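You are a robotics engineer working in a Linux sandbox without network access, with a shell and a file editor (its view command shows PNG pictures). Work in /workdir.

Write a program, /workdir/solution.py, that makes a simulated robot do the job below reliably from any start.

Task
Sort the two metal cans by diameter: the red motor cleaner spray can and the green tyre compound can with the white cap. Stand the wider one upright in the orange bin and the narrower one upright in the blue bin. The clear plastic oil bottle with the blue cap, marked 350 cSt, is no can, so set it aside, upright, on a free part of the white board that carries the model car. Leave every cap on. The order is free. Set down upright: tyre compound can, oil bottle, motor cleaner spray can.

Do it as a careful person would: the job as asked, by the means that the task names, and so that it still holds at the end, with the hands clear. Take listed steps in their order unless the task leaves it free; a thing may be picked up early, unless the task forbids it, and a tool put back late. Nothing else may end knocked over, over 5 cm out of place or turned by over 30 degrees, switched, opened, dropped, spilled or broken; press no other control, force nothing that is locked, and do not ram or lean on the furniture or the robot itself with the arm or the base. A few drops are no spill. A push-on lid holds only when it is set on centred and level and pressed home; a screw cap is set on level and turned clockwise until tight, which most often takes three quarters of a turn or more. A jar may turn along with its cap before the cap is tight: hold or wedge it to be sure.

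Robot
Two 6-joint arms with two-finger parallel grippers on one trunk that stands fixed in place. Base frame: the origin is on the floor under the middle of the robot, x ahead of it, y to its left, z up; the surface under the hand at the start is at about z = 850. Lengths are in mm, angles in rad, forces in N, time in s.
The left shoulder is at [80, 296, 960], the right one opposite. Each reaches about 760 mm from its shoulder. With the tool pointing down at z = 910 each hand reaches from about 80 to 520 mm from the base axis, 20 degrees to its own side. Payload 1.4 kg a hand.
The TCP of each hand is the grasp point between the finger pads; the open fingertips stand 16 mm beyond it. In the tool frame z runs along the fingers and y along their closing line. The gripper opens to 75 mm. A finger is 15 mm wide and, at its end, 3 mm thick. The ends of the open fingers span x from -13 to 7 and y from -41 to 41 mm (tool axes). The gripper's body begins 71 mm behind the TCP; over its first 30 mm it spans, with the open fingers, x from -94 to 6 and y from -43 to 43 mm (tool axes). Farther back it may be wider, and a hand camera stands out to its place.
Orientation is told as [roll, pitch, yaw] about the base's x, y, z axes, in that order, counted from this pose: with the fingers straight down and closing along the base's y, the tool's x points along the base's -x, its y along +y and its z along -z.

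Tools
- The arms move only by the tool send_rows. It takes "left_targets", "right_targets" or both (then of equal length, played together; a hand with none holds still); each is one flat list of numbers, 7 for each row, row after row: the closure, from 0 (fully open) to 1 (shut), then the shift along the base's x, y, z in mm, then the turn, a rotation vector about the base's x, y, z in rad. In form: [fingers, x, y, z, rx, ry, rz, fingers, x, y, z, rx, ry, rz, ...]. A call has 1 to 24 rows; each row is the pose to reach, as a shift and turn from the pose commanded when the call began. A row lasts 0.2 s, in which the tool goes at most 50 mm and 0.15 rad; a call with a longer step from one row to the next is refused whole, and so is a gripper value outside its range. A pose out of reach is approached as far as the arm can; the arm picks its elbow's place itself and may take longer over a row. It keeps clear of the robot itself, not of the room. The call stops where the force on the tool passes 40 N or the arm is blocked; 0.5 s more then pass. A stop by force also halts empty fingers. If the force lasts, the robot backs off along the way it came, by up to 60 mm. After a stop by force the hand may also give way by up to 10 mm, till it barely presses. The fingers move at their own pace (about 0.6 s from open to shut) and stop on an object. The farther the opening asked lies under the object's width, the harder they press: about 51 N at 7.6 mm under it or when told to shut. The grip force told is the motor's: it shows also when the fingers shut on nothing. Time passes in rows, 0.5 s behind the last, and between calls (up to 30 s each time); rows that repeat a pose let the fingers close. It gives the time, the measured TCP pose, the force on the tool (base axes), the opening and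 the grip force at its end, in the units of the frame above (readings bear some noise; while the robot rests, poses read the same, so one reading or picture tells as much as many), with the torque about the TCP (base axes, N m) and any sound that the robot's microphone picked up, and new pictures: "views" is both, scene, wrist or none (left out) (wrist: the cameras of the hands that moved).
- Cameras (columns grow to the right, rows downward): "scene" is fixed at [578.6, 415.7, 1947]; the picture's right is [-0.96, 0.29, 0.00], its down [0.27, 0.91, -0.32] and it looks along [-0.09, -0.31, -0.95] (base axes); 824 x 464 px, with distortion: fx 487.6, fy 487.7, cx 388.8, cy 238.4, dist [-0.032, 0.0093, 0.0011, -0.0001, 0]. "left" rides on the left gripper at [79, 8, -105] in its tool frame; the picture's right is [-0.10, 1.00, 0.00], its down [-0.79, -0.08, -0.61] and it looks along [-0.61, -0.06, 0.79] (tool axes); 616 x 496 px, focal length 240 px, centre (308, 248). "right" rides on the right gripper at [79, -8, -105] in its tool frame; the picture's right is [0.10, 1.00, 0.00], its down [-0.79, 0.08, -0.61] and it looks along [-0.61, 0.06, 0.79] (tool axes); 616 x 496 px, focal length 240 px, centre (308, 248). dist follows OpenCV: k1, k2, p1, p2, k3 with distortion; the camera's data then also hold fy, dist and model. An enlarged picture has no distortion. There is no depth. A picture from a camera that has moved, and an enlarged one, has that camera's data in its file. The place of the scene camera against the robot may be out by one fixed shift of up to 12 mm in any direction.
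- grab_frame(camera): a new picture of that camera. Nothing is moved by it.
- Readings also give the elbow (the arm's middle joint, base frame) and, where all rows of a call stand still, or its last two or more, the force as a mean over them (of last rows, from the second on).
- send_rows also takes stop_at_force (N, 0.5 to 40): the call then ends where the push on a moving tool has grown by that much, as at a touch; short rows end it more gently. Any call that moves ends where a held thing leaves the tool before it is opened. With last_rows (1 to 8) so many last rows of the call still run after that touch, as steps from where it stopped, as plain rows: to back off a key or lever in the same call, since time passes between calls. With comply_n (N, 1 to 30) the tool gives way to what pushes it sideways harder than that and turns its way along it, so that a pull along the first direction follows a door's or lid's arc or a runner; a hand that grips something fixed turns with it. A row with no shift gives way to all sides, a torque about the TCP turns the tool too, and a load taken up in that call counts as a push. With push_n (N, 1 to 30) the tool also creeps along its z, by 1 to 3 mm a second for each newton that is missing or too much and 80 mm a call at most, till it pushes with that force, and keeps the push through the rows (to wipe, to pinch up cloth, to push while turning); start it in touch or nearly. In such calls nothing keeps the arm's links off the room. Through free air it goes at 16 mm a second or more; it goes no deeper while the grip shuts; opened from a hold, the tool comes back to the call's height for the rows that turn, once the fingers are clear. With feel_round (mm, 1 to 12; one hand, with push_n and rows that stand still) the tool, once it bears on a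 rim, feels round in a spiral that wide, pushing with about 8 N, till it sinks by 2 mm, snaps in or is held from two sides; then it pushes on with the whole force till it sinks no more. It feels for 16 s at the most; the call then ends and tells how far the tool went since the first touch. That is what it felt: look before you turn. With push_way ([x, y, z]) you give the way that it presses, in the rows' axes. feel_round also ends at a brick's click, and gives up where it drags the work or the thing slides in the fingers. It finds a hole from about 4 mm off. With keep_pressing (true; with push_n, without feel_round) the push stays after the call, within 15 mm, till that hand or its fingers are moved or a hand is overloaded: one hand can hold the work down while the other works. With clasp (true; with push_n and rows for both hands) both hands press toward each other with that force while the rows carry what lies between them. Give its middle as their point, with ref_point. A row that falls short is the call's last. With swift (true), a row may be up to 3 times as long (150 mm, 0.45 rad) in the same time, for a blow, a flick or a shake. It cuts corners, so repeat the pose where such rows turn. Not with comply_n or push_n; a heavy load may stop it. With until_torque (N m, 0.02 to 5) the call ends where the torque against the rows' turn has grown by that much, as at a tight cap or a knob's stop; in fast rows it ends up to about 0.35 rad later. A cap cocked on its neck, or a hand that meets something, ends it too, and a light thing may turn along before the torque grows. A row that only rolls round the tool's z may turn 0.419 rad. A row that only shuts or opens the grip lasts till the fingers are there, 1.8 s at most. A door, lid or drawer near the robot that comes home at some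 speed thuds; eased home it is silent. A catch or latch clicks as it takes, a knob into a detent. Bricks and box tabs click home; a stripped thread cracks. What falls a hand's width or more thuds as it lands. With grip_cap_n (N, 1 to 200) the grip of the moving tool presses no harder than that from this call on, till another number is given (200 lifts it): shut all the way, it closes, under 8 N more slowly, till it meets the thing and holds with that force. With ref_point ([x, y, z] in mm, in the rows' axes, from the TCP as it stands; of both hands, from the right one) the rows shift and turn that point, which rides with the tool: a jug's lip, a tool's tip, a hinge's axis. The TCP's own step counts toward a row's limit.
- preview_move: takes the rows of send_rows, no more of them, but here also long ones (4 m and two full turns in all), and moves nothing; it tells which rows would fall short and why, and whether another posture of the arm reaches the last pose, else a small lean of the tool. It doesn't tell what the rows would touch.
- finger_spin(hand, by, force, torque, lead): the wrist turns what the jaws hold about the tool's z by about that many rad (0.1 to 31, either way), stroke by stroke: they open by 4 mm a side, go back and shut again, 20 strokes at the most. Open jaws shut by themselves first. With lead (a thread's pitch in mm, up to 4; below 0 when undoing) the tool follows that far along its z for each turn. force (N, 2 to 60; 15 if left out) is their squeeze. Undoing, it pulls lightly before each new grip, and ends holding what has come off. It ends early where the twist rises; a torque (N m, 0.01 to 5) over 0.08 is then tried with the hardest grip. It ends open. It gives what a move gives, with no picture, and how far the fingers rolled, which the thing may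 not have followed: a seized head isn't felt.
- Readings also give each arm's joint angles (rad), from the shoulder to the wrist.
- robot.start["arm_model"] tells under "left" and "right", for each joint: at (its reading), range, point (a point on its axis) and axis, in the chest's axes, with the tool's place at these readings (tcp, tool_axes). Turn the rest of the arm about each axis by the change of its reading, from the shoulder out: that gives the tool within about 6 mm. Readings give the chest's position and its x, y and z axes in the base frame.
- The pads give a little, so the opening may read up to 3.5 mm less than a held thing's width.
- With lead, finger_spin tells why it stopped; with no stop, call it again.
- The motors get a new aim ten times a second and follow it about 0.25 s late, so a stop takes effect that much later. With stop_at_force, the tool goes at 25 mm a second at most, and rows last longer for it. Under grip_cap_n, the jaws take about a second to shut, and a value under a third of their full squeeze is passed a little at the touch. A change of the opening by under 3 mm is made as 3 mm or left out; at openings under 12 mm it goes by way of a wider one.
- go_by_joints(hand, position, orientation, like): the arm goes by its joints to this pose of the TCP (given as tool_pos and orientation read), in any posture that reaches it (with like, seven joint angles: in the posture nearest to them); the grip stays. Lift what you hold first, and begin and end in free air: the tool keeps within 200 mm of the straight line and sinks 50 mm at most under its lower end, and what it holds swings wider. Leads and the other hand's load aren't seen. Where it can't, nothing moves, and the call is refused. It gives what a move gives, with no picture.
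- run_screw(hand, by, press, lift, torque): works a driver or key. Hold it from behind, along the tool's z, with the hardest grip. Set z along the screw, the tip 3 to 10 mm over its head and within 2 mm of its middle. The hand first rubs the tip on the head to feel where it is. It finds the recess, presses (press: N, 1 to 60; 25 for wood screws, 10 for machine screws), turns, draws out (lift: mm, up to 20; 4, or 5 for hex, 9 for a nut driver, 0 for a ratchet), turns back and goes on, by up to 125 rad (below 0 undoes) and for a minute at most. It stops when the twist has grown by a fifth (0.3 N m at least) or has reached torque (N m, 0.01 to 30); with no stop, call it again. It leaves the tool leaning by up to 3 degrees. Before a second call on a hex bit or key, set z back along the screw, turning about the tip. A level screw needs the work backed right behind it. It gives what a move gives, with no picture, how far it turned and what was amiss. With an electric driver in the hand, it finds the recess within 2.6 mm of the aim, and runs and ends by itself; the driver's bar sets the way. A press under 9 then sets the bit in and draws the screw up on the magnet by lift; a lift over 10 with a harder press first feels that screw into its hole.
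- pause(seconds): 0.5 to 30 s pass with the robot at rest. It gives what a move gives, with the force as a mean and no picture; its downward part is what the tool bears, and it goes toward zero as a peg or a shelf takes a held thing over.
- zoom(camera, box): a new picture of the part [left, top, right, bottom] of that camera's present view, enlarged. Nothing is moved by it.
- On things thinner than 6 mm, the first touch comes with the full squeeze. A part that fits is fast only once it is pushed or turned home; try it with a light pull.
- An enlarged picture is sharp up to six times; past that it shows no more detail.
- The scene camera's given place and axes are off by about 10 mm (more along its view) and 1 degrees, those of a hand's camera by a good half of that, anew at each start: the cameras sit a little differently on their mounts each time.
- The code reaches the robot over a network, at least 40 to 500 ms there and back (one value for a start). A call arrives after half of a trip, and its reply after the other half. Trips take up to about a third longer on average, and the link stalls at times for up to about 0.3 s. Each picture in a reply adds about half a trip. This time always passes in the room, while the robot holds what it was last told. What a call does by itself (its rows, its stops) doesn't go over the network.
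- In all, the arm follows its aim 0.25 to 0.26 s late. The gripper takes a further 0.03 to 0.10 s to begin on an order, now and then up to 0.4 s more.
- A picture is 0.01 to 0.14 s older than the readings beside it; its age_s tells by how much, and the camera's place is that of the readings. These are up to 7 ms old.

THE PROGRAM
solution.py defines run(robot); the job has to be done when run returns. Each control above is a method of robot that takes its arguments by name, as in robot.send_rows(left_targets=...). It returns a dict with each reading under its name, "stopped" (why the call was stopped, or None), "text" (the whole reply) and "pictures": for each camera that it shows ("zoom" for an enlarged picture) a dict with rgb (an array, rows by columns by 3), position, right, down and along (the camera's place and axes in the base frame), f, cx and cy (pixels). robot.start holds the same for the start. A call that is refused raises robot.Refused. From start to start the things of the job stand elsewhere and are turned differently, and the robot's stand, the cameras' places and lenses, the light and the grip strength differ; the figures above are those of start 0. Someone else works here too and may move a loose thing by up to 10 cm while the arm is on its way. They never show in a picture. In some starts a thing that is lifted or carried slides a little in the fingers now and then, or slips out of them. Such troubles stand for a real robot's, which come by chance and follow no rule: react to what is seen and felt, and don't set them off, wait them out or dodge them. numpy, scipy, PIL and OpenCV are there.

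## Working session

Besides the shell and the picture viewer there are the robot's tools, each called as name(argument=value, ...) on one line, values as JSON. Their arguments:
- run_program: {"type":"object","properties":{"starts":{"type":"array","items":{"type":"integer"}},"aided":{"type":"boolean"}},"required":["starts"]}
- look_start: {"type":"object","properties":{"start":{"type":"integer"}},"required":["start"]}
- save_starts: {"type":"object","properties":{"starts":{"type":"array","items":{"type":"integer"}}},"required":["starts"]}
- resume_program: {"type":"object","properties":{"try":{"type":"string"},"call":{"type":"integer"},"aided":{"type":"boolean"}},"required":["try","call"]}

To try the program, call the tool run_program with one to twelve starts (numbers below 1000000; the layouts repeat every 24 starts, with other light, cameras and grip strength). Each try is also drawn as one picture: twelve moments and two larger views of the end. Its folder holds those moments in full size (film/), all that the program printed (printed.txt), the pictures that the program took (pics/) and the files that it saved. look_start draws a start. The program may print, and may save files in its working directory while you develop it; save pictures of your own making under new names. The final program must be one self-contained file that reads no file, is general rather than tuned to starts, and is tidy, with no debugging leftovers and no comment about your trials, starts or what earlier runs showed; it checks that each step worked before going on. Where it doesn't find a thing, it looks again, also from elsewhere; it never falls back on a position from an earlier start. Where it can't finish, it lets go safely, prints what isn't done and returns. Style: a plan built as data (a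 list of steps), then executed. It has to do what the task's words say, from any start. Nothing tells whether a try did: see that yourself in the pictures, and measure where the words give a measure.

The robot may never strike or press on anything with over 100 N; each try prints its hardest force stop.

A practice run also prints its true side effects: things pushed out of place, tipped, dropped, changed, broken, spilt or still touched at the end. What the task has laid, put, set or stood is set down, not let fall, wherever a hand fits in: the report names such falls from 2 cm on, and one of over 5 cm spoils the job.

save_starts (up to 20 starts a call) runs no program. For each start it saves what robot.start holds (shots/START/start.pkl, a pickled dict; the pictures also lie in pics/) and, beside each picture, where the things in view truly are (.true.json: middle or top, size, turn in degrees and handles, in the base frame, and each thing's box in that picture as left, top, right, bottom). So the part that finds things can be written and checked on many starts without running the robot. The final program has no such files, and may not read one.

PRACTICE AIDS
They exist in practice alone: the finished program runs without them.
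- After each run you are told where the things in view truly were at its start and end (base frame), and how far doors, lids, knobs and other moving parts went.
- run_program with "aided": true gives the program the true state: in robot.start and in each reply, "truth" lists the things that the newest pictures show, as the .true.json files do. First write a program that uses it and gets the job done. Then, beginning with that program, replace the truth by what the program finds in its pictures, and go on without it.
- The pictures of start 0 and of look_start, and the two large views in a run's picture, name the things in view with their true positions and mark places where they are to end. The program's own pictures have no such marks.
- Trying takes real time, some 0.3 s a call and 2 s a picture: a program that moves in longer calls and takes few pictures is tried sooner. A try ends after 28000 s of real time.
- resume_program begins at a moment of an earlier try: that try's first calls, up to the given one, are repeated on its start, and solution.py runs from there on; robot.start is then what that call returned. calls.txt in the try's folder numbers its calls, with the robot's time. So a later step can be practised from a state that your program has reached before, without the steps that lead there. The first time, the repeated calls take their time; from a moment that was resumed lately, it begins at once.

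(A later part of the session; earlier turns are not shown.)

```bash
cd /workdir && cat p2_arm.py p3_bench.py | head -c 29000
```

```text
# ---------------------------------------------------------------- reach and clearance

OPEN, PALM = 75.0, 71.0
UPPER_ARM, FOREARM, FOREARM_BEND, WRIST_LINK = 264.0, 252.3, 0.24, 74.0
WRIST = np.array([-43.5, 0.0, -166.6])
SHOULDER_OUT, SHOULDER_HEIGHT = 20.0, 960.0
WANTED_CLEARANCE = 25.0
BLOCKED = 1000.0


class Setback(Exception):
    """A step did not work; the bench has to be looked at afresh."""


def arm_base(side):
    return np.array([60.0, 300.0 * SIDE[side], 0.0])


def bearing(side, point):
    away = point - arm_base(side)
    return np.arctan2(away[1], away[0])


def aim(yaw, pitch):
    """The tool's axes with the fingers raised from straight down by pitch, toward yaw."""
    return about_z(yaw) @ turn([0, -pitch, 0]) @ DOWN


def strain(side, positions, rotations):
    """The cost of each tool pose: it grows near the arm's limits and is BLOCKED beyond them."""
    wrist = positions + rotations @ WRIST - arm_base(side)
    out = unit(wrist * [1, 1, 0])
    across = np.stack([-out[..., 1], out[..., 0], out[..., 2]], -1)
    along = rotations[..., 2]
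    sway = np.abs(np.arcsin(np.clip((along * across).sum(-1), -1, 1)))
    pitch = np.arctan2((along * out).sum(-1), along[..., 2]) % (2 * np.pi)
    roll = np.abs(np.arctan2((rotations[..., 0] * across).sum(-1), (rotations[..., 1] * across).sum(-1)))
    ahead = (wrist * out).sum(-1) - SHOULDER_OUT - WRIST_LINK * np.sin(pitch)
    above = wrist[..., 2] - SHOULDER_HEIGHT - WRIST_LINK * np.cos(pitch)
    span = np.hypot(ahead, above)
    upper = np.arctan2(ahead, above) - np.arccos(
        np.clip((UPPER_ARM ** 2 + span ** 2 - FOREARM ** 2) / (2 * UPPER_ARM * span), -1, 1))
    fore = np.arctan2(ahead - UPPER_ARM * np.sin(upper), above - UPPER_ARM * np.cos(upper))
    margin = np.min([(UPPER_ARM + FOREARM - 8 - span) / 200, (span - 120) / 200, upper + 1.45,
                     1.48 - np.abs(pitch - fore - FOREARM_BEND), 1.48 - sway, 2.0 - roll], axis=0)
    return 3 * (sway + roll) + 600 * np.maximum(0.26 - margin, 0) ** 2 + BLOCKED * (margin < 0)


def within_reach(side, pose):
    """The pose, drawn in toward its arm's base as far as it takes to reach it with ease."""
    steps = np.arange(0, 250, 5)
    positions = pose.pos + np.outer(steps, unit((arm_base(side) - pose.pos) * [1, 1, 0]))
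    costs = strain(side, positions, np.broadcast_to(pose.rot, (len(steps), 3, 3))) + 0.4 * steps
    return Pose(positions[costs.argmin()], pose.rot)


def halfway(side, start, end):
    """The pose midway between two, with the wrist turned half of its own way."""
    first, last = (about_z(-bearing(side, pose.pos)) @ pose.rot for pose in (start, end))
    position = (start.pos + end.pos) / 2
    return Pose(position, about_z(bearing(side, position)) @ turn(turn_between(first, last) / 2) @ first)


def sweep(path):
    """Closely spaced positions and rotations along a path of poses."""
    positions, rotations = [], []
    for start, end in zip(path, path[1:]):
        shift, rotation = end.pos - start.pos, turn_between(start.rot, end.rot)
        share = np.linspace(0, 1, 2 + int(max(np.linalg.norm(shift) / 14, np.linalg.norm(rotation) / 0.1)))[:, None]
        positions.append(start.pos + share * shift)
        rotations.append(turn(share * rotation) @ start.rot)
    return np.concatenate(positions), np.concatenate(rotations)


def hand_balls(gap):
    """The hand as balls (x, y, z, radius, is a finger) in the tool frame."""
    finger = [(2, 2, 11, 4), (-8, 2, 11, 4), (1, 3, -3, 5), (-16, 3, -5, 5), (-2, 7, -22, 8), (-28, 6, -24, 8),
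              (-5, 11, -46, 13), (-35, 10, -48, 13), (-62, 6, -48, 10), (-85, 6, -60, 10)]
    balls = [(x, s * (gap / 2 + y), z, r, 1) for x, y, z, r in finger for s in (-1, 1)]
    balls += [(x, y, -84, 18, 0) for x in (-10, -45, -80) for y in (-30, 0, 30)]
    balls += [(-44, 0, z, r, 0) for z, r in ((-120, 35), (-165, 35), (-205, 42), (-245, 45))]
    balls += [(-100, 0, -166, 35, 0), (20, 0, -110, 8, 0), (50, 0, -110, 8, 0), (85, 0, -113, 19, 0)]
    return np.array(balls, float)


def loaded_balls(shape, held):
    """The hand and the skin of what it holds, as balls."""
    angle, z = np.meshgrid(np.arange(10) * np.pi / 5, np.linspace(0, shape.height - 25, 5))
    points = held.apply(vectors(shape.radius * np.cos(angle), shape.radius * np.sin(angle), z).reshape(-1, 3))
    return np.vstack([hand_balls(2 * shape.radius), np.column_stack([points, np.tile([1, 0], (len(points), 1))])])


@dataclass
class Room:
    """What is in the way: upright pillars (x, y, radius, top), and a floor for all but the fingers."""

    pillars: np.ndarray
    floor: float

    def clearance(self, side, path, balls):
        """The least gap that the balls keep on a path of tool poses; negative where it leaves the arm's reach."""
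        positions, rotations = sweep(path)
        beyond = np.count_nonzero(strain(side, positions[1:], rotations[1:]) >= BLOCKED)
        if beyond > 3:
            return -200.0
        centres = positions[:, None] + balls[:, :3] @ rotations.transpose(0, 2, 1)
        bottoms = centres[..., 2] - balls[:, 3]
        gap = min(WANTED_CLEARANCE, (bottoms - np.where(balls[:, 4] > 0, TABLE + 3, self.floor)).min())
        radii = np.broadcast_to(balls[:, 3], bottoms.shape)
        for top in np.unique(self.pillars[:, 3]):
            group, low = self.pillars[self.pillars[:, 3] == top], bottoms < top + WANTED_CLEARANCE
            if low.any():
                beside = (cdist(centres[low][:, :2], group[:, :2]) - group[:, 2]).min(1)
                above = centres[low][:, 2] - top
                apart = np.where((beside > 0) & (above > 0), np.hypot(beside, above), np.maximum(beside, above))
                gap = min(gap, (apart - radii[low]).min())
        return gap - 30 * beyond

    def cost(self, side, path, balls):
        gap = self.clearance(side, path, balls)
        return (WANTED_CLEARANCE - gap) ** 2 / 30 + BLOCKED * (gap < -2)

    def route(self, side, start, goal, balls):
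        """The lowest clear way from start to goal, as waypoints.

        It rises, crosses, if need be on a curve, and comes down.
        """
        best, widest = [goal], -np.inf
        lowest = max(start.pos[2], goal.pos[2])
        attainable = min(self.clearance(side, [end, end], balls) for end in (start, goal))
        for height in np.arange(lowest, max(lowest + 1, 1260), 25):
            up, over = (within_reach(side, Pose(np.r_[end.pos[:2], height], end.rot)) for end in (start, goal))
            middle = halfway(side, up, over) if height > lowest else halfway(side, start, goal)
            inward = unit((arm_base(side) - middle.pos) * [1, 1, 0])
            for detour in ([], [middle], [middle.shifted(70 * inward)], [middle.shifted(-70 * inward)]):
                path = [up, *detour, over, goal] if height > lowest else [*detour, goal]
                gap = self.clearance(side, [start] + path, balls)
                if gap > widest + 2:
                    best, widest = path, gap
                if gap > max(attainable, 0) - 3:
                    return path
        return best


def behind_capsule(eye, points, start, end, radius):
    """Which points a rod of this radius hides from the eye."""
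    rays, rod, offset = points - eye, end - start, start - eye
    rr, rd, dd = (rays * rays).sum(-1), rays @ rod, rod @ rod
    along_rod = np.clip((rd * (rays @ offset) - rr * (offset @ rod)) / (rr * dd - rd * rd + 1e-9), 0, 1)
    nearest = offset + along_rod[..., None] * rod
    along_ray = np.clip((nearest * rays).sum(-1) / rr, 0, 1)
    return np.linalg.norm(nearest - along_ray[..., None] * rays, axis=-1) < radius


# ---------------------------------------------------------------- the hands


class Hand:
    """One arm. Poses are true poses: the motors' reading, corrected by what the camera has seen."""

    def __init__(self, robot, side, readings):
        self.robot, self.side, self.readings = robot, side, readings
        self.error = Pose(np.zeros(3))
        self.mount = None
        self.closure = 0.0
        self.load = None
        self.held = None
        self.rest = Pose(arm_base(side) + [110, 240 * SIDE[side], 1130], aim(1.14 * SIDE[side], 0.7))

    def read(self, readings=None):
        readings = readings or self.readings
        rot = Rotation.from_euler("xyz", readings[self.side + "_orientation"]).as_matrix() @ DOWN
        return Pose(np.array(readings[self.side + "_tool_pos"], float), rot)

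    @property
    def pose(self):
        return self.read() @ self.error

    @property
    def load_pose(self):
        return self.pose @ self.held

    @property
    def gap(self):
        return self.readings[self.side + "_finger_gap"]

    def balls(self):
        return loaded_balls(self.load.shape, self.held) if self.load else hand_balls(self.gap)

    def send(self, rows, **options):
        """Play rows of shifts and turns; a stop or a lost load is a Setback."""
        targets = [float(value) for row in rows for value in (self.closure, *row)]
        reply = self.robot.send_rows(**{self.side + "_targets": targets}, views="none", **options)
        self.readings.update(reply)
        trace("send", self, reply)
        if self.load and self.gap < 8:
            name, self.load = self.load.name, None
            raise Setback(f"the {name} slipped out of the hand")
        if reply["stopped"]:
            raise Setback(reply["stopped"])

    def change_to(self, target):
        """The shift and the turn that take the hand to a pose."""
        start, end = self.read(), target @ self.error.inverse()
        return np.r_[end.pos - start.pos, turn_between(start.rot, end.rot)]

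    def move(self, target, step=35.0, tolerance=10.0):
        """Go straight to a pose in eased rows, and make up for the joints' friction."""
        for _ in range(3):
            change = self.change_to(target)
            count = int(np.ceil(max(np.linalg.norm(change[:3]), 320 * np.linalg.norm(change[3:]), 1) / step))
            shares = np.cumsum([0, 0.5] + [1.0] * (count - 1) + [0.5]) / count
            for first in range(0, count + 1, 24):
                self.send(np.outer(shares[first + 1:first + 25] - shares[first], change))
            miss = np.linalg.norm(self.pose.pos - target.pos)
            if miss < tolerance:
                return
        if miss > 50:
            raise Setback(f"the {self.side} hand fell {miss:.0f} mm short")

    def follow(self, path, step=35.0):
        for waypoint in path:
            change = self.change_to(waypoint)
            if np.linalg.norm(change[:3]) > 6 or np.linalg.norm(change[3:]) > 0.04:
                self.move(waypoint, step)

    def sink(self, rows, change=np.zeros(6)):
        """Creep down until the load bears on something, making a small change of pose; gives how far it sank."""
        height = self.pose.pos[2]
        shares = np.minimum(np.arange(1, rows + 1) / 4, 1)
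        self.send(np.outer(shares, change), push_n=2, push_way=[0, 0, -1])
        return height - self.pose.pos[2]

    def set_gap(self, gap):
        self.closure = float(np.clip(1 - gap / OPEN, 0, 1))
        self.send(np.zeros((4, 6)))

    def view(self):
        reply = self.robot.grab_frame(camera=self.side)
        return View(reply["pictures"][self.side], self.pose @ self.mount @ self.read().inverse())

    def calibrate(self):
        """Find how the camera really sits on the hand from where it sees the open fingers."""
        tries = []
        start = self.robot.start
        for reply, tool in ((self.robot.grab_frame(camera=self.side), self.read()), (start, self.read(start))):
            view = View(reply["pictures"][self.side])
            guess, = search(view, FINGERS, tool.pos + grid([-18] * 3, [18] * 3, 3), tool.rot, 2)
            seen, score = fit(view, FINGERS, guess, [8] * 3 + [0.01] * 3, prior=tool, reaches=(4, 3, 2, 1.5))
            tries.append((score, seen.inverse() @ tool))
        score, mount = max(tries, key=lambda found: found[0])
        trace("mount", self.side, [t[0] for t in tries], [t[1].pos for t in tries])
        self.mount = mount if score > SURE_FIT else Pose(np.zeros(3))

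    def hides(self, eye, points):
        """Which points lie behind the fingers or the load, seen from the eye."""
        tool = self.pose.inverse()
        start, ends = tool.apply(eye), tool.apply(points)
        hidden = self.load.hides(eye, points, self.load_pose) if self.load else False
        for y in np.outer([-1, 1], [self.gap / 2 + 2, self.gap / 2 + 8]).ravel():
            share = (y - start[1]) / (ends[..., 1] - start[1] + 1e-6)
            x, z = (start[i] + share * (ends[..., i] - start[i]) for i in (0, 2))
            hidden |= (share > 0) & (share < 1) & (z < 19) & (x < 10) & (x > z - 35)
        return hidden

    def trust(self, seen, actual):
        """Correct the hand's pose so that something seen at one pose comes to lie at its actual one."""
        self.error = self.read().inverse() @ actual @ seen.inverse() @ self.pose

    def check_load(self, view, hidden):
        """See how far the load has slid. A swing between the fingers shows poorly, so it needs a far better match."""
        shape, tool, held = self.load.shape, self.pose, self.held
        expected = tool @ Pose(held.pos * [1, 0, 1], tipping(held.axis, held.axis * [1, 0, 1]) @ held.rot)
        if shape.seen_end_on(expected, view.camera.pos):
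            return
        closing, overhang = tool.rot[:, 1], shape.height - held.inverse().pos[2]
        axes = np.array([np.cross(closing, expected.axis), closing, expected.axis])
        shifts = grid([-21, -2, -overhang - 15], [21, 2, 12], 3) @ axes
        found = []
        for swing in np.linspace(-0.4, 0.4, 5):
            lean = turn(swing * closing)
            positions = tool.pos + (expected.pos - tool.pos + shifts) @ lean.T
            scores = match(view, shape, positions, np.tile(lean @ expected.rot, (len(shifts), 1, 1)), 2.5, hidden)
            found.append((scores.max() - 0.8 * abs(swing), Pose(positions[scores.argmax()], lean @ expected.rot)))
        guess = max(found, key=lambda result: result[0])[1]
        seen, score = fit(view, shape, guess, [8, 8, 8, 0.06, 0.012, 0.01], hidden, pivot=tool.pos,
                          reaches=(4, 3, 2, 1.5), axes=axes)
        trace("load", self.load, seen, score, view, self)
        if score > GOOD_FIT and not shape.seen_end_on(seen, view.camera.pos):
            self.held = tool.inverse() @ Pose(seen.pos, tipping(expected.axis, seen.axis) @ expected.rot)


# ---------------------------------------------------------------- the bench

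WORK_AREA = ([285, -660, TABLE], [740, 660, TABLE])
BARE_AREA = ([300, -640, TABLE], [530, 640, TABLE])
BOARD_AREA = ([620, -450, TABLE], [950, 450, TABLE])
BIN_FLOOR = 3.0
HAND_CAMERA_RANGE = 520.0
PATCH = 230.0
STAY_BONUS, CAP_BONUS = 0.12, 0.15
LYING_PENALTY, LEANING_PENALTY = 0.05, 0.15
TURNS = about_z(np.arange(32) * np.pi / 16)
SMALL_THINGS_TOP = TABLE + 48
CAR_TOP = TABLE + 85


def upright(pose):
    return angle_between(pose.axis, UP) < 0.25


@dataclass(eq=False)
class Thing:
    name: str
    shape: object
    colour: int
    grip_heights: tuple = ()
    pose: Pose = None
    last_seen: Pose = None
    diameter: float = 0.0
    goal: "Thing" = None
    set_down: bool = False
    attempts: int = 0

    @property
    def standing(self):
        return upright(self.pose)

    @property
    def middle(self):
        return self.pose.apply(self.shape.height / 2 * UP)

    def covers(self, point, inset=0.0):
        """Whether a point is within a box's outline."""
        return bool(self.pose and (np.abs(self.pose.inverse().apply(point)[:2]) < self.shape.half - inset).all())

    def pillars(self, pose=None):
        """The room that it takes up, as upright pillars (x, y, radius, top)."""
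        pose, shape = pose or self.pose, self.shape
        if isinstance(shape, Box):
            points = pose.apply(shape.rows[shape.rows[:, 2] == shape.height, :3])[:, :2]
            return np.unique(np.column_stack([points, np.tile([1, TABLE + shape.height], (len(points), 1))]), axis=0)
        points = pose.apply(np.outer(np.linspace(0, shape.height, 9), UP))
        top = points[:, 2].max() + shape.radius * np.hypot(*pose.axis[:2])
        return np.column_stack([points[:, :2], np.tile([shape.radius, top], (9, 1))])

    def hides(self, eye, points, pose=None):
        """Which points it hides from the eye."""
        pose, shape = pose or self.pose, self.shape
        if isinstance(shape, Box):
            eye, points = pose.inverse().apply(eye), pose.inverse().apply(points)
            at_rim = points + (eye - points) * np.maximum(shape.height - points[..., 2:], 0) / (eye[2] - points[..., 2:])
            return np.not_equal(*((np.abs(part[..., :2]) < shape.half).all(-1) for part in (points, at_rim)))
        ends = pose.apply(np.outer([0.4 * shape.radius, shape.height - shape.radius], UP))
        return behind_capsule(eye, points, *ends, shape.radius + 3)


class Bench:
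    """What stands where, as the scene camera shows it."""

    def __init__(self, robot):
        self.robot = robot
        self.spray_can = Thing("motor cleaner spray can", SPRAY_CAN, RED, grip_heights=(122,))
        self.tyre_can = Thing("tyre compound can", TYRE_CAN, GREEN, grip_heights=(36, 45, 54))
        self.bottle = Thing("oil bottle", OIL_BOTTLE, BLUE, grip_heights=(54, 64))
        self.orange_bin, self.blue_bin = Thing("orange bin", ORANGE_BIN, ORANGE), Thing("blue bin", BLUE_BIN, BLUE)
        self.board, self.cup = Thing("white board", BOARD, LIGHT), Thing("clear cup", CLEAR_CUP, HAZE)
        self.items = [self.tyre_can, self.spray_can, self.bottle]
        self.bins = [self.orange_bin, self.blue_bin]
        self.correction = None
        self.overview, self.first_overview, self.patch_views = None, None, {}
        self.board_spots = []
        self.clutter = np.zeros((0, 4))

    def room(self, without=None, poses=None, floor=SMALL_THINGS_TOP):
        """Everything in the way, with one thing left out and some at other poses."""
        things = [thing for thing in self.items + self.bins + [self.cup] if thing.pose and thing is not without]
        pillars = [thing.pillars((poses or {}).get(thing)) for thing in things]
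        return Room(np.vstack([self.clutter] + pillars), floor)

    def support(self, point):
        """The height of what a thing at this point rests on."""
        if self.board.covers(point):
            return TABLE + BOARD.height
        return TABLE + BIN_FLOOR * any(parts_bin.covers(point) for parts_bin in self.bins)

    def hidden_in(self, view, *left_out):
        """A test for the points that other things hide, apart from those left out."""
        others = [thing for thing in self.items + self.bins if thing.pose and thing not in left_out]
        return lambda points: np.any([np.zeros(points.shape[:-1], bool)]
                                     + [thing.hides(view.camera.pos, points) for thing in others], axis=0)

    def take_overview(self):
        """A new picture from the scene camera, whose place is checked against the robot's chest plate."""
        reply = self.robot.grab_frame(camera="scene")
        picture = reply["pictures"]["scene"]
        if self.correction is None:
            view, plate = View(picture), CHEST_PLATE_POSE
            guess, = search(view, CHEST_PLATE, plate.pos + grid([-80, -80, 0], [80, 80, 0], 4), plate.rot, 6)
            seen, score = fit(view, CHEST_PLATE, guess, [9, 9, 14] + [0.017] * 3, prior=plate,
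                              pivot=view.camera.pos, reaches=(20, 15, 10, 8, 6, 4, 3))
            trace("plate", score, seen.pos - plate.pos)
            self.correction = plate @ seen.inverse() if score > GOOD_FIT else Pose(np.zeros(3))
        self.overview, self.patch_views = View(picture, self.correction), {}
        self.first_overview = self.first_overview or self.overview
        self.overview.compare(self.first_overview)

    def close_up(self, point, extent):
        """An enlarged view of what lies within this extent of a point."""
        view = self.overview
        half = max(38, extent * view.pixels_per_mm(point))
        centre = np.clip(view.project(point), 10, view.size - 10)
        box = np.r_[np.maximum(centre - half, 0), np.minimum(centre + half, view.size)]
        reply = self.robot.zoom(camera="scene", box=[int(value) for value in box])
        return View(reply["pictures"]["zoom"], self.correction)

    def patches(self, points):
        """The points in groups, each with an enlarged view of its part of the bench."""
        corner = np.array(WORK_AREA[0]) - 1
        cells = (points - corner) // PATCH
        for cell in map(tuple, np.unique(cells, axis=0)):
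            if cell not in self.patch_views:
                self.patch_views[cell] = self.close_up(corner + np.add(cell, [0.5, 0.5, 0.3]) * PATCH, PATCH)
            yield self.patch_views[cell], points[(cells == cell).all(1)]

    def guesses(self, thing, hand_view):
        """Lists of poses that a thing may have: where it was, then the best matches standing, then tipped.

        Once it has been seen, the scene camera looks for it only where the bench has changed.
        """
        def best(count, turns, rise):
            found = [(rate(view, shape, pose, 2.5), pose) for view, part in patches
                     for pose in search(view, shape, part + rise * UP, turns, 2.5, 2, height=shape.height / 2)]
            return [pose for _, pose in sorted(found, key=lambda result: -result[0])[:count]]

        shape, view = thing.shape, hand_view or self.overview
        if thing.last_seen:
            yield [thing.last_seen]
        if thing is self.board:
            yield search(view, shape, grid(*BOARD_AREA, 12), about_z(np.linspace(-0.3, 0.3, 11)), 10, count=3)
            return
        points = grid(*WORK_AREA, 3 if thing in self.items else 7)
        if hand_view:
            points = points[np.linalg.norm(points - view.camera.pos, axis=1) < HAND_CAMERA_RANGE]
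        elif thing.last_seen:
            points = points[view.tint(CHANGED, points + 0.4 * shape.height * UP, shape.radius + 5) > 0.12]
        if thing in self.bins:
            points = points[view.tint(thing.colour, points + 30 * UP, 50) > 0.03]
            yield search(view, shape, points, TURNS[:16], 6, 3)
            return
        for other in self.items:
            if other is not thing and other.pose:
                points = points[np.linalg.norm((points - other.middle)[:, :2], axis=1) > 30]
        patches = [(view, points)] if hand_view else list(self.patches(points))
        yield best(4, np.eye(3), shape.height / 2)
        if thing.last_seen and not hand_view:
            yield [pose for tilt, count in ((np.pi / 2, 3), (1.05, 1), (0.5, 1)) for pose in best(
                count, TURNS @ turn([0, tilt, 0]), shape.radius * np.sin(tilt) + shape.height / 2 * np.cos(tilt))]

    def inspect(self, thing, guess, view):
        """Fit a thing near a guessed pose; gives the pose and its score."""
        shape, hidden = thing.shape, self.hidden_in(view, thing)
        middle = guess.apply(shape.height / 2 * UP)
        sine, cosine = np.hypot(*guess.axis[:2]), abs(guess.axis[2])
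        if isinstance(shape, Box):
            middle[2] = TABLE + shape.height / 2
            turns = about_z(np.arctan2(guess.rot[1, 0], guess.rot[0, 0]) + np.linspace(-12, 12, 9) / shape.radius)
            slack = [10, 10, 1, 0.005, 0.005, 0.1]
        elif sine < 0.25:
            middle[2] = self.support(middle) + shape.height / 2
            turns, slack = np.eye(3), [10, 10, 1, 0.035, 0.035, 0]
        else:
            middle[2] = self.support(middle) + shape.radius * sine + shape.height / 2 * cosine
            turns = about_z(np.linspace(-0.15, 0.15, 5)) @ guess.rot
            slack = [10, 10, 1 + 15 * sine * cosine, 0.02 + 0.3 * cosine, 0.02 + 0.3 * cosine, 0.2]
        points = middle + grid([-20, -20, 0], [20, 20, 0], 2.5)
        guess, = search(view, shape, points, turns, 2.5, 1, hidden, shape.height / 2)
        pivot = guess.pos if sine < 0.25 else guess.apply(shape.height / 2 * UP)
        pose, score = fit(view, shape, guess, slack, hidden, pivot=pivot, reaches=(6, 4, 3, 2, 1.5))
        if isinstance(shape, Round):
            score += CAP_BONUS * shape.cap_evidence(view, pose)
        trace("inspect", thing.name, pose.pos, pose.axis, score)
        return pose, score

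    def find(self, thing, hand_view=None):
        """Look for a thing in the overview and in close-ups of it, or else in a hand's view."""
        shape = thing.shape
        thing.last_seen = thing.pose or thing.last_seen
        best = (SURE_FIT if hand_view else GOOD_FIT, None, None)
        undisturbed = thing.set_down or not thing.attempts
        for guesses in self.guesses(thing, hand_view):
            stayed = False
            for guess in guesses:
                view = hand_view or self.close_up(guess.apply(shape.height / 2 * UP), max(shape.radius, shape.height / 3) + 55)
                pose, score = self.inspect(thing, guess, view)
                stayed = guess is thing.last_seen and np.linalg.norm(pose.pos - guess.pos) < 15
                score += STAY_BONUS * stayed
                if not upright(guess):
                    if upright(pose) or shape.seen_end_on(pose, view.camera.pos):
                        continue
                    score -= LYING_PENALTY if abs(pose.axis[2]) < 0.25 else LEANING_PENALTY
                best = max(best, (score, pose, view), key=lambda result: result[0])
            if stayed and undisturbed and best[0] > SURE_FIT:
                break
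        _, thing.pose, view = best
        if thing in self.items and thing.pose and thing.standing and not thing.diameter:
            thing.diameter = self.measure(thing, view)

    @staticmethod
    def measure(thing, view):
        """A standing container's diameter, from how large it appears."""
        scales = np.linspace(0.8, 1.25, 46)
        top = thing.pose.apply(thing.shape.height * 0.85 * UP)
        positions = thing.pose.pos + np.outer(1 / scales - 1, top - view.camera.pos)
        scores = match(view, thing.shape, positions, np.tile(thing.pose.rot, (len(scales), 1, 1)), 1.0)
        return 2 * thing.shape.radius * scales[scores.argmax()]

    def map_cup(self):
        """Find the clear cup that stands on the bare part of the bench."""
        def verified(guess):
            view = self.close_up(guess.apply(CLEAR_CUP.height * UP), 160)
            pose, = search(view, CLEAR_CUP, guess.pos + grid([-15, -15, 0], [15, 15, 0], 1.5), np.eye(3), 2)
            trace("cup", pose.pos, rate(view, CLEAR_CUP, pose, 2))
            return rate(view, CLEAR_CUP, pose, 2), pose

        if self.cup.pose and verified(self.cup.pose)[0] > SURE_FIT:
            return
        guesses = search(self.overview, CLEAR_CUP, self.free_points(grid(*BARE_AREA, 3), 15, self.cup), np.eye(3), 3, count=4)
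        score, pose = max(map(verified, guesses), key=lambda result: result[0])
        if score > (SURE_FIT if self.cup.pose else GOOD_FIT):
            self.cup.pose = pose

    def map_board(self):
        """Note what stands on the board, and the free spots on it that are nearest to the robot."""
        pose, cell = self.board.pose, 3.0
        view = self.close_up(pose.apply([-70, 0, BOARD.height]), 230)
        x, y = np.meshgrid(*(np.arange(-half + 4, half - 3, cell) for half in BOARD.half), indexing="ij")
        points = pose.apply(vectors(x, y, BOARD.height))
        pixels = view.project(points)
        light, shown = view.sample(LIGHT, pixels), view.contains(pixels)
        coloured = np.max([view.sample(channel, pixels) for channel in (RED, BLUE, YELLOW)], axis=0) > 0.2
        free = shown & ~coloured & (light > 0.68 * np.percentile(light[shown], 85))
        taken = ndimage.binary_opening(~free, np.ones((2, 2)))
        known = self.hidden_in(view)(points)
        self.clutter = np.array([(*point[:2], 4, CAR_TOP) for point in points[::2, ::2][(taken & ~known)[::2, ::2]]]).reshape(-1, 4)
        if self.bottle.pose:
            taken &= ~self.bottle.hides(view.camera.pos, points)
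        space = ndimage.distance_transform_edt(np.pad(~taken, 1))[1:-1, 1:-1] * cell
        peaks = (space > 30) & (space >= np.minimum(ndimage.maximum_filter(space, (1, 15)), 42))
        self.board_spots = []
        for spot in points[peaks][np.argsort(points[peaks][:, 0] - 2 * np.minimum(space[peaks], 42))]:
            if len(self.board_spots) < 8 and all(np.linalg.norm(spot - other) > 22 for other in self.board_spots):
                self.board_spots.append(spot)
        trace("spots", np.array(self.board_spots))

    def free_points(self, points, space, without):
        """Those of the points that have this much space round them, with one thing left out."""
        pillars = self.room(without).pillars
        apart = np.concatenate([(cdist(part[:, :2], pillars[:, :2]) - pillars[:
```

```bash
cd /workdir && cat p2_arm.py p3_bench.py | tail -c +29001; cat p4_plan.py
```

```text
, 2]).min(1, initial=np.inf)
                                for part in np.array_split(points, 20)])
        return points[apart > space]

    def survey(self):
        self.take_overview()
        for thing in [self.board] + self.items + self.bins:
            self.find(thing)

    def map_surroundings(self):
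        self.map_cup()
        if self.board.pose:
            self.map_board()

    def missing(self):
        return [thing for thing in [self.board] + self.items + self.bins if thing.pose is None]

    def assign_goals(self):
        """The wider can goes to the orange bin, the narrower to the blue one, the bottle to the board."""
        narrower, wider = sorted((self.spray_can, self.tyre_can), key=lambda can: can.diameter or 2 * can.shape.radius)
        wider.goal, narrower.goal, self.bottle.goal = self.orange_bin, self.blue_bin, self.board

    def in_place(self, item):
        """Whether a container is seen standing in or on its goal."""
        inset = item.shape.radius - (0 if item.goal is self.board else 6)
        return bool(item.pose and item.goal and item.standing and item.goal.covers(item.pose.pos, inset))


# ---------------------------------------------------------------- choosing how to do each job

STAND_OFF = 100.0
CARRY_HEIGHT = TABLE + 88
LOWEST_FLOOR = TABLE + 5
STOP_AREA = ([350, -500, TABLE], [490, 500, TABLE])
LYING = turn([0, np.pi / 2, 0])


@dataclass
class Move:
    """How a container is taken to its goal, or to a stop on the way if goal is None."""

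    item: Thing
    side: str
    grasp: Pose
    target: Pose
    goal: Thing
    floor: float
    cost: float


def backed(pose, distance):
    return pose.shifted(-distance * pose.axis)


def jaw_opening(item):
    return min(OPEN, 2 * item.shape.radius + 26)


def release_opening(item):
    return min(OPEN, 2 * item.shape.radius + 14)


def cheapest(options, extra_cost):
    """The (cost, option) that is lowest once extra_cost(option), which is never negative, is added."""
    best = (BLOCKED, None)
    for cost, option in sorted(options, key=lambda pair: pair[0]):
        if cost >= best[0]:
            break
        best = min(best, (cost + extra_cost(option), option), key=lambda pair: pair[0])
    return best


def hover(side, target, held, back=0.0, aside=0.0):
    """The tool's pose with its load at carrying height over a target, or back and aside from there."""
    tool = target @ held.inverse()
    forward = unit(tool.axis * [1, 1, 0])
    shift = (CARRY_HEIGHT - target.pos[2]) * UP - back * forward + aside * np.cross(UP, forward)
    return within_reach(side, tool.shifted(shift))


def viewpoint(hand, move, room):
    """A pose near the target from which the hand's camera sees the goal past the load."""
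    def extra_cost(pose):
        return room.cost(hand.side, [pose, above], hand.balls())

    above = hover(hand.side, move.target, hand.held)
    aside = 3 * max(hand.load.shape.radius - 10, 0) * (move.goal.shape is not BOARD)
    options = []
    for share in (1, -1, 0.6, -0.6, 0):
        pose = hover(hand.side, move.target, hand.held, back=45, aside=share * aside)
        options.append((12 * (1 - abs(share)) + 0.02 * np.linalg.norm(pose.pos - hand.pose.pos), pose))
    return cheapest(options, extra_cost)[1] or above


def grips(item):
    """The ways to hold a container, as (cost, tool pose in the container's frame).

    A low grip is the safer one, and the palm has to stay clear of the container's top.
    """
    if item.standing:
        return [(10 * abs(pitch - 0.7) + (height - min(item.grip_heights)), Pose(height * UP, aim(0, pitch)))
                for height in item.grip_heights for pitch in np.arange(0.4, 1.25, 0.1)
                if (item.shape.height - height) * np.cos(pitch) + 15 * np.sin(pitch) < PALM - 6]
    point = np.array([-5.0, 0.0, max(item.grip_heights)])
    return [(5 * abs(pitch - 1.2), Pose(point, aim(0, pitch) @ about_z(flip)))
            for pitch in np.arange(0.55, 2.5, 0.15) for flip in (0, np.pi)]


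def destinations(side, bench, item, poses=None):
    """Where a container may be set down, as (cost, pose, goal).

    A free spot serves as a stop when it has first to be stood up, turned, or brought within the other arm's reach.
    """
    shape, goal, found = item.shape, item.goal, []
    if item.standing:
        others = [other.pillars((poses or {}).get(other)) for other in bench.items if other.pose and other is not item]
        others = np.vstack([np.zeros((0, 4))] + others)
        places = bench.board_spots if goal is bench.board else [goal.pose.pos + BIN_FLOOR * UP]
        for rank, place in enumerate(places):
            if (np.linalg.norm(others[:, :2] - place[:2], axis=1) > others[:, 2] + shape.radius + 2).all():
                found += [(0.5 * rank, Pose(place, rot), goal) for rot in TURNS]
    for spot in bench.free_points(grid(*STOP_AREA, 45), shape.radius + 30, item):
        if bench.support(spot) > TABLE:
            continue
        if item.standing:
            gain = np.linalg.norm(item.pose.pos - goal.pose.pos) - np.linalg.norm(spot - goal.pose.pos)
            found += [(200 - 0.1 * gain, Pose(spot, rot), None) for rot in TURNS if gain > 60]
            continue
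        away = 0.05 * np.linalg.norm(spot - item.middle)
        found += [(away, Pose(spot, rot), None) for rot in TURNS]
        for rot in TURNS[::2] @ LYING:
            askew = angle_between(rot[:, 2], (arm_base(side) - spot) * [1, 1, 0])
            found.append((200 + away + 30 * askew, Pose(spot + shape.radius * UP - shape.height / 2 * rot[:, 2], rot), None))
    return found


def plan_target(side, item, held, places, room):
    """The best (cost, (target, goal)) among the places for a container that is held like this."""
    def extra_cost(option):
        tool = option[0] @ grip
        above = hover(side, option[0], held)
        cost = room.cost(side, [above, tool, backed(tool, 80)], hand_balls(release_opening(item)))
        if not item.standing and cost < BLOCKED:
            cost += room.cost(side, [above, tool.shifted(30 * UP)], loaded_balls(item.shape, held))
        return cost

    grip, balls = held.inverse(), hand_balls(release_opening(item))
    if not places:
        return BLOCKED, None
    positions, rotations = (np.array([getattr(pose, part) for _, pose, _ in places]) for part in ("pos", "rot"))
    positions, rotations = positions + rotations @ grip.pos, rotations @ grip.rot
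    bottoms = positions[:, 2:] + rotations[:, 2] @ balls[:, :3].T - balls[:, 3]
    too_low = (bottoms[:, balls[:, 4] == 0] < room.floor - 2).any(1) | (bottoms < TABLE).any(1)
    costs = strain(side, positions, rotations) + BLOCKED * too_low
    options = [(cost + more, (pose, goal)) for (cost, pose, goal), more in zip(places, costs) if more < BLOCKED]
    return cheapest(sorted(options, key=lambda pair: pair[0])[:60], extra_cost)


def plan_move(bench, item, poses=None, floor=SMALL_THINGS_TOP):
    """The best Move for a container, with the other things at these poses; None if there is none."""
    floor = floor if item.standing else LOWEST_FLOOR
    room = bench.room(item, poses, floor)
    places = {side: destinations(side, bench, item, poses) for side in SIDE}
    ways, targets = grips(item), {}

    def extra_cost(option):
        side, way, grasp = option
        held, raised = ways[way][1].inverse(), within_reach(side, grasp.shifted(50 * UP))
        if targets.get((side, way), (0,))[0] >= BLOCKED:
            return BLOCKED
        cost = room.cost(side, [backed(grasp, STAND_OFF), grasp, raised], hand_balls(jaw_opening(item)))
        if cost >= BLOCKED:
            return BLOCKED
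        if (side, way) not in targets:
            targets[side, way] = plan_target(side, item, held, places[side], room)
        more, found = targets[side, way]
        if found and not item.standing:
            balls = loaded_balls(item.shape, held)
            more += room.cost(side, [raised] + room.route(side, raised, hover(side, found[0], held), balls), balls)
        return cost + more

    options = []
    for way, (cost, grip) in enumerate(ways):
        rotations = item.pose.rot @ TURNS
        positions, rotations = item.pose.pos + rotations @ grip.pos, rotations @ grip.rot
        for side in SIDE:
            costs = cost + strain(side, positions, rotations) + BLOCKED * (rotations[:, 2, 2] > 0)
            options += [(costs[i], (side, way, Pose(positions[i], rotations[i]))) for i in np.flatnonzero(costs < BLOCKED)]
    cost, best = cheapest(options, extra_cost)
    if best is None:
        return plan_move(bench, item, poses, LOWEST_FLOOR) if floor > LOWEST_FLOOR else None
    side, way, grasp = best
    return Move(item, side, grasp, *targets[side, way][1], floor, cost + 100 * (floor == LOWEST_FLOOR))


def choose_order(bench, items):
    """The containers that can be moved, in the order in which they are least in one another's way."""
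    moves = {}

    def outcome(order):
        cost, poses = 0.0, {}
        for item in order:
            key = (item, frozenset(poses))
            if key not in moves:
                moves[key] = plan_move(bench, item, poses)
            if moves[key]:
                cost, poses = cost + moves[key].cost - BLOCKED, {**poses, item: moves[key].target}
        return cost, list(poses)

    return min(map(outcome, permutations(items)), key=lambda result: result[0])[1]
```

```bash
cd /workdir && cat p5_steps.py p9_trace.py p8_hook.py p8_move.py ed.py
```

```text
# ---------------------------------------------------------------- the steps

MOST_ATTEMPTS = 9
MOST_SETBACKS = 40


class Worker:
    """The robot at the bench. Each public method is a step, which raises a Setback if it did not work."""

    def __init__(self, robot):
        readings = dict(robot.start)
        self.hands = {side: Hand(robot, side, readings) for side in SIDE}
        self.bench = Bench(robot)
        self.hand, self.move, self.origin = None, None, None

    def _travel(self, hand, goal):
        path = self.bench.room(without=hand.load).route(hand.side, hand.pose, goal, hand.balls())
        trace("route", [p.pos for p in path])
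        hand.follow(path, step=22 if hand.load else 35)

    def _sight(self, thing, limit, view=None, faint=False):
        """Find a thing with the hand's camera within a limit of its place, and correct the hand's pose by it."""
        hand, shape = self.hand, thing.shape
        view = view or hand.view()
        focus = self.move.target.pos if hand.load else thing.middle
        behind_others = self.bench.hidden_in(view, thing, hand.load)

        def hidden(points):
            far = np.linalg.norm(points - focus, axis=-1) > 190
            return far | hand.hides(view.camera.pos, points) | behind_others(points)

        boxy = isinstance(shape, Box)
        window = 110 if thing in self.bench.bins and limit > 20 else 1.5 * limit
        lean = 0.01 if not boxy and shape.seen_end_on(thing.pose, view.camera.pos) else 0.04
        slack = [8, 8, 8, lean, lean, lean if boxy or not thing.standing else 0.015]
        points = thing.pose.pos + grid([-window, -window, -16], [window, window, 16], 4)
        found = [fit(view, shape, guess, slack, hidden, prior=thing.pose, pivot=hand.pose.apply(WRIST))
                 for guess in search(view, shape, points, thing.pose.rot, 4 if boxy else 3, 2, hidden)]
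        seen, score = max(found, key=lambda result: result[1])
        offset = np.linalg.norm((seen.apply(thing.pose.inverse().apply(focus)) - focus)[:2])
        trace("sight", thing, seen, score, view, hand, offset)
        if score < (WEAK_FIT if faint or not thing.standing else GOOD_FIT) or offset > limit:
            return False
        hand.trust(seen, thing.pose)
        return True

    def _check_load(self):
        view = self.hand.view()
        self.hand.check_load(view, self.bench.hidden_in(view, self.hand.load))
        return view

    def _line_up(self, height):
        """Hold the load just over its target; tells whether the goal is still seen there."""
        hand, goal = self.hand, self.move.goal
        above = self.move.target.shifted(height * UP)
        for _ in range(3):
            hand.move(above @ hand.held.inverse(), step=15, tolerance=6)
            view = self._check_load()
            if goal and not self._sight(goal, 12, view, faint=True):
                return False
            trace("miss", height, hand.load_pose.pos - above.pos)
            if np.linalg.norm((hand.load_pose.pos - above.pos)[:2]) < 5:
                break
        return True

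    def _lower(self, target, goal=None):
        """Let the load down until it bears on something; gives how far above the target that is."""
        hand = self.hand
        height = hand.load_pose.pos[2] - target.pos[2]
        for _ in range(8):
            rows = 11 if height > 45 else 3 + int(max(height, 3) / 3)
            change = hand.change_to(target.shifted(height * UP) @ hand.held.inverse()) * (height > 12)
            sunk = hand.sink(rows, change)
            view = self._check_load()
            if goal and height - sunk > 12:
                self._sight(goal, 8, view, faint=True)
            height = hand.load_pose.pos[2] - target.pos[2]
            trace("touch", rows, sunk, hand.load_pose.pos - target.pos)
            if sunk < 2.5 or (height < 6 and sunk < 3 * rows - 4):
                break
        return height

    def _let_go(self, target):
        hand, item = self.hand, self.hand.load
        item.pose = Pose(np.r_[hand.load_pose.pos[:2], target.pos[2]], target.rot)
        hand.load = None
        hand.set_gap(release_opening(item))

    def unfold(self):
        """Raise the hands straight out from among the things and turn them forward."""
        for side, hand in self.hands.items():
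            start = hand.pose
            hand.move(Pose(np.r_[start.pos[:2] - [6, 0], max(start.pos[2], TABLE + 135)], start.rot), tolerance=25)
            hand.move(within_reach(side, Pose(np.r_[start.pos[:2] - [15, 0], 1090], aim(bearing(side, start.pos), 0.7))))

    def retire(self):
        """Take the hands to the sides, out of the scene camera's view."""
        for hand in self.hands.values():
            if np.linalg.norm(hand.pose.pos - hand.rest.pos) > 30:
                self._travel(hand, hand.rest)

    def calibrate(self):
        for hand in self.hands.values():
            hand.calibrate()

    def survey(self):
        """Find everything; look again for what is missing, then with each hand's camera."""
        bench = self.bench
        bench.survey()
        if bench.missing():
            bench.survey()
        for side, self.hand in self.hands.items():
            if not bench.missing():
                break
            self._travel(self.hand, Pose(np.array([250.0, 230.0 * SIDE[side], 1060.0]), aim(0, 0.4)))
            any(self._sight(thing, 35) for thing in bench.items + bench.bins if thing.pose)
            view = self.hand.view()
            for thing in bench.missing():
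                bench.find(thing, view)
            self.retire()
        bench.map_surroundings()
        bench.assign_goals()

    def approach(self, item):
        """Choose the hand and the grip, and go to where its camera has the container in view."""
        item.attempts += 1
        self.move = plan_move(self.bench, item) if item.pose and item.goal.pose else None
        if self.move is None:
            raise Setback(f"there is no clear way to take the {item.name}")
        trace("move", self.move)
        self.hand = hand = self.hands[self.move.side]
        hand.closure = 1 - jaw_opening(item) / OPEN
        self._travel(hand, backed(self.move.grasp, STAND_OFF + 30))
        if not self._sight(item, 28 if item.attempts == 1 else 40):
            raise Setback(f"the {item.name} is not where it was")

    def grasp(self, item):
        """Close in by stages, looking at each, and grip. A lying container may show too little from close by."""
        hand, grasp = self.hand, self.move.grasp
        for distance in (85, 50, 25, 0):
            target = backed(grasp, distance)
            for _ in range(3):
                hand.move(target, step=15, tolerance=6 + distance / 15)
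                if not self._sight(item, 10) and (item.standing or distance > 50):
                    raise Setback(f"the {item.name} is not where it was")
                miss = target.inverse().apply(hand.pose.pos)
                trace("miss", distance, miss)
                if abs(miss[1]) < 2 + distance / 20 and np.linalg.norm(miss) < 4.5 + distance / 8:
                    break
        hand.set_gap(0)
        if abs(hand.gap + 1.5 - 2 * item.shape.radius) > 6:
            raise Setback(f"the fingers closed to {hand.gap:.0f} mm, not on the {item.name}")
        hand.load, hand.held, self.origin = item, hand.pose.inverse() @ item.pose, item.pose
        item.set_down = False

    def lift(self, item):
        hand = self.hand
        level = tipping(item.pose.axis, UP) if item.standing else np.eye(3)
        hand.move(Pose(item.pose.pos + 25 * UP, level @ item.pose.rot) @ hand.held.inverse(), step=12)
        hand.move(within_reach(hand.side, hand.pose.shifted((CARRY_HEIGHT - hand.load_pose.pos[2]) * UP)), step=20)
        self._check_load()

    def carry(self, item):
        """Bring the load over its place, following the goal if that has been moved."""
        hand, bench, move = self.hand, self.bench, self.move
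        for attempt in range(4):
            room = bench.room(without=item, floor=move.floor)
            _, found = plan_target(hand.side, item, hand.held, destinations(hand.side, bench, item), room)
            if found is None:
                raise Setback(f"there is no clear way to set the {item.name} down")
            move.target, move.goal = found
            if move.goal is None:
                self._travel(hand, hover(hand.side, move.target, hand.held))
                self._line_up(45)
                return
            self._travel(hand, viewpoint(hand, move, room))
            if self._sight(move.goal, 55 if attempt else 25, self._check_load()):
                if self._line_up(25 if move.goal is bench.board else 62) or attempt >= 2:
                    return
                hand.move(hover(hand.side, move.target, hand.held), step=15)
                continue
            bench.take_overview()
            bench.find(move.goal)
            if move.goal.pose is None:
                break
            if move.goal is bench.board:
                bench.map_board()
        raise Setback(f"the {item.goal.name} is not where it was")

    def set_down(self, item):
        move = self.move
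        if self._lower(move.target, move.goal) > (18 if move.goal else 30):
            raise Setback(f"the {item.name} met something above its place")
        self._let_go(move.target)
        item.set_down = move.goal is not None

    def withdraw(self):
        """Draw the open fingers straight back from what they held, and upward if something stands behind."""
        hand, self.hand = self.hand, None
        if hand and np.linalg.norm(hand.pose.pos - hand.rest.pos) > 30:
            start, room = hand.pose, self.bench.room(without=self.move and self.move.item)
            ways = [[backed(start, first), within_reach(hand.side, backed(start, back).shifted(rise * UP))]
                    for first, back, rise in ((35, STAND_OFF, 0), (35, 60, 60), (15, 15, 100))]
            gaps = [room.clearance(hand.side, [start] + way, hand.balls()) for way in ways]
            first, second = ways[np.argmax(np.minimum(gaps, 10))]
            hand.move(first, step=10, tolerance=20)
            hand.move(second, step=20, tolerance=20)

    def confirm(self, item):
        if self.move.goal and not self.bench.in_place(item):
            raise Setback(f"the {item.name} does not stand in its place")

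    def put_back(self):
        """Set a load down where it came from or, should that have failed, where it is; open the hand."""
        hand = self.hand
        if hand and hand.load:
            self._check_load()
            target, self.origin, load = self.origin, None, hand.load_pose
            if target is None:
                target = Pose(np.r_[load.pos[:2], self.bench.support(load.pos)], load.rot)
            elif np.linalg.norm((load.pos - target.pos)[:2]) > 25:
                self._travel(hand, hover(hand.side, target, hand.held))
            self._lower(target)
            self._let_go(target)
        elif hand and hand.closure == 1:
            hand.set_gap(min(hand.gap + 25, OPEN))


# ---------------------------------------------------------------- the plan

OPENING = [("unfold",), ("retire",), ("calibrate",), ("survey",)]
RECOVERY = [("put_back",), ("withdraw",), ("retire",), ("survey",)]


def steps_for(item):
    return [("approach", item), ("grasp", item), ("lift", item), ("carry", item), ("set_down", item),
            ("withdraw",), ("retire",), ("survey",), ("confirm", item)]


def build_plan(bench):
    """The steps that remain: first for the containers that stand, then for any that has fallen over."""
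    waiting = [item for item in bench.items if item.pose and item.goal.pose and item.attempts < MOST_ATTEMPTS
               and not (item.set_down and bench.in_place(item))]
    order = choose_order(bench, [item for item in waiting if item.standing])
    order += [item for item in waiting if not item.standing]
    return [step for item in order for step in steps_for(item)]


def run(robot):
    worker = Worker(robot)
    plan, setbacks = OPENING, 0
    while plan and setbacks < MOST_SETBACKS:
        try:
            for action, *arguments in plan:
                trace("step", action, *[item.name for item in arguments])
                getattr(worker, action)(*arguments)
            plan = build_plan(worker.bench)
        except (Setback, robot.Refused) as setback:
            print(f"Setback: {setback}.")
            trace("SETBACK", setback)
            plan, setbacks = RECOVERY if worker.bench.overview else OPENING, setbacks + 1
    for item in worker.bench.items:
        if worker.bench.in_place(item):
            print(f"Done: the {item.name} ({item.diameter:.0f} mm across) stands in its place, the {item.goal.name}.")
        else:
            print(f"NOT done: the {item.name} does not stand in its place.")




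_log = open("trace.txt", "w", buffering=1)
_n = [0]
_true = {}
np.set_printoptions(precision=2, suppress=True, linewidth=200)


def _draw(view, shape, pose, name):
    im = cv2.resize(view.data["rgb"][..., ::-1], None, fx=1.5, fy=1.5)
    P, _, _, seen = (x[0] for x in placed_edges(view, shape, pose.pos[None], pose.rot[None]))
    for q in (view.project(P[seen]) + 0.5) * 1.5:
        cv2.circle(im, (int(q[0]), int(q[1])), 1, (0, 255, 0), -1)
    _n[0] += 1
    cv2.imwrite(f"fit{_n[0]:03d}_{name}.jpg", im)
    return _n[0]


def trace(kind, *a):
    r1 = lambda x: np.round(x, 1)
    if kind == "send":
        h, r = a
        extra = [l for l in r["text"].split("\n") if "sound" in l.lower() or "heard" in l.lower()]
        a = (h.side[0], r["time"], r1(h.pose.pos), "F", r[h.side + "_force"], "gap", h.gap, r[h.side + "_gripper_force"], r["stopped"] or "", *extra)
    elif kind == "sight":
        t, seen, sc, view, h, off = a
        n = _draw(view, t.shape, seen, "sight")
        e = h.read().inverse() @ t.pose @ seen.inverse() @ h.pose
        a = (n, t.name[:10], "off", round(float(off)), r1(seen.pos - t.pose.pos), r1(np.degrees(turn_between(t.pose.rot, seen.rot))), "score", round(float(sc), 2), "err", r1(e.pos), r1(np.degrees(turn_between(np.eye(3), e.rot))))
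    elif kind == "load":
        t, seen, sc, view, h = a
        n = _draw(view, t.shape, seen, "load")
        e = h.pose @ h.held
        a = (n, t.name[:10], "slid", r1(seen.pos - e.pos), r1(np.degrees(turn_between(e.rot, seen.rot))), "score", round(float(sc), 2))
    elif kind == "move":
        m = a[0]
        a = (m.side, "pitch", round(float(angle_between(m.grasp.axis, -UP)), 2), "grasp", r1(m.grasp.pos), "swing", round(float(np.arctan2(m.grasp.axis[1], m.grasp.axis[0]) - bearing(m.side, m.grasp.pos)), 2), "target", r1(m.target.pos), "cost", round(float(m.cost), 1), m.goal and m.goal.name, m.floor)
    elif kind == "route":
        a = [np.round(p) for p in a[0]]
    elif kind == "truth":
        ch = []
        for t in a[0].get("truth") or []:
            if t["name"] in ("parts bin", "motor cleaner can", "tyre compound can", "damper oil bottle", "measuring cup", "set-up board"):
                c = np.array(t["centre"], float); k = t["name"]
                if k == "parts bin":
                    near = [q for q in _true if q.startswith("bin") and np.linalg.norm(_true[q] - c) < 125]
                    k = near[0] if near else "bin%d" % c[1]
                if k not in _true or np.linalg.norm(_true[k] - c) > 8:
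                    ch.append((k[:9], c.round().tolist(), t.get("yaw"), t.get("tilt")))
                    _true[k] = c
        if not ch:
            return
        a = ch
    elif kind == "mount":
        a = (a[0], np.round(a[1], 2), r1(a[2][0]), r1(a[2][1]))
    elif kind == "spots":
        a = (np.round(a[0].reshape(-1, 3)[:4, :2]).tolist(),)
    print(kind, *[round(float(x), 2) if isinstance(x, (float, np.floating)) else x for x in a], file=_log)


class _Proxy:
    def __init__(self, robot):
        self._r, self.start, self.Refused, self._k = robot, robot.start, robot.Refused, 0
        self._f = open("truth.jsonl", "w", buffering=1)

    def __getattr__(self, name):
        def call(**kw):
            import json
            r = getattr(self._r, name)(**kw)
            self._k += 1
            if r.get("truth"):
                keep = ("parts bin", "motor cleaner can", "tyre compound can", "damper oil bottle", "measuring cup", "set-up board")
                print(json.dumps([self._k, [t for t in r["truth"] if t["name"] in keep]]), file=self._f)
                trace("truth", r)
            return r
        return call


_run = run


def run(robot):
    _run(_Proxy(robot))


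_carry = Worker.carry
_dropped = []


def _test_carry(self, item):
    import random
    rng = random.Random(int(abs(self.hand.robot.start["right_tool_pos"][0] * 10 + self.hand.robot.start["left_tool_pos"][1] * 7)))
    which = rng.choice(DROP_WHICH)
    if not _dropped and item is self.bench.items[which]:
        _dropped.append(1)
        hand = self.hand
        lifted = hand.pose
        way = rng.uniform(0, 6.28)
        tilt = (0.62 if which == 1 else 0.45) * np.array([np.cos(way), np.sin(way), 0])
        if tilt @ lifted.rot[:, 1] < -0.25:
            tilt = -tilt
        load = hand.load_pose
        hand.move(Pose(load.pos - 45 * UP, turn(tilt) @ load.rot) @ hand.held.inverse(), step=15)
        trace("DROP", item.name, tilt)
        hand.closure = 0.0
        hand.send(np.zeros((3, 6)))
        hand.move(lifted.shifted(15 * UP))
        hand.load = None
        hand.closure = 1
        hand.send(np.zeros((4, 6)))
        raise Setback("test drop")
    _carry(self, item)


Worker.carry = _test_carry
DROP_WHICH = [1, 2]


import random
_approach, _carry = Worker.approach, Worker.carry
_done = set()


def _fake_move(self, thing):
    bench = self.bench
    rng = random.Random(int(abs(bench.robot.start["right_tool_pos"][0] * 10 + bench.robot.start["left_tool_pos"][1] * 7)) + len(_done))
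    _done.add(thing)
    x, y = bench.overview.project(thing.middle).astype(int)
    bench.first_overview.channels[:HAZE, max(y - 25, 0):y + 25, max(x - 25, 0):x + 25] += 1
    others = bench.room(without=thing).pillars
    for _ in range(200):
        a, r = rng.uniform(0, 6.28), rng.uniform(15, 100)
        pose = thing.pose.shifted(r * np.array([np.cos(a), np.sin(a), 0]))
        P = thing.pillars(pose)
        if 320 < pose.pos[0] < 535 and (cdist(P[:, :2], others[:, :2]) - others[:, 2]).min() > P[0, 2] + 15:
            trace("FAKE", thing.name, pose.pos - thing.pose.pos)
            thing.pose = pose
            return


def _test_approach(self, item):
    if item not in _done:
        _fake_move(self, item)
    _approach(self, item)


def _test_carry(self, item):
    if item.goal not in _done and item.goal is not self.bench.board:
        _fake_move(self, item.goal)
    _carry(self, item)


Worker.approach, Worker.carry = _test_approach, _test_carry
def sub(f,a,b,n=1):
    s=open(f).read(); assert s.count(a)>=1,(f,a); open(f,'w').write(s.replace(a,b) if n==0 else s.replace(a,b,n))
def between(f,a,b,new):
    s=open(f).read(); i=s.index(a); j=s.index(b,i) if b else len(s); open(f,'w').write(s[:i]+new+s[j:])
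```

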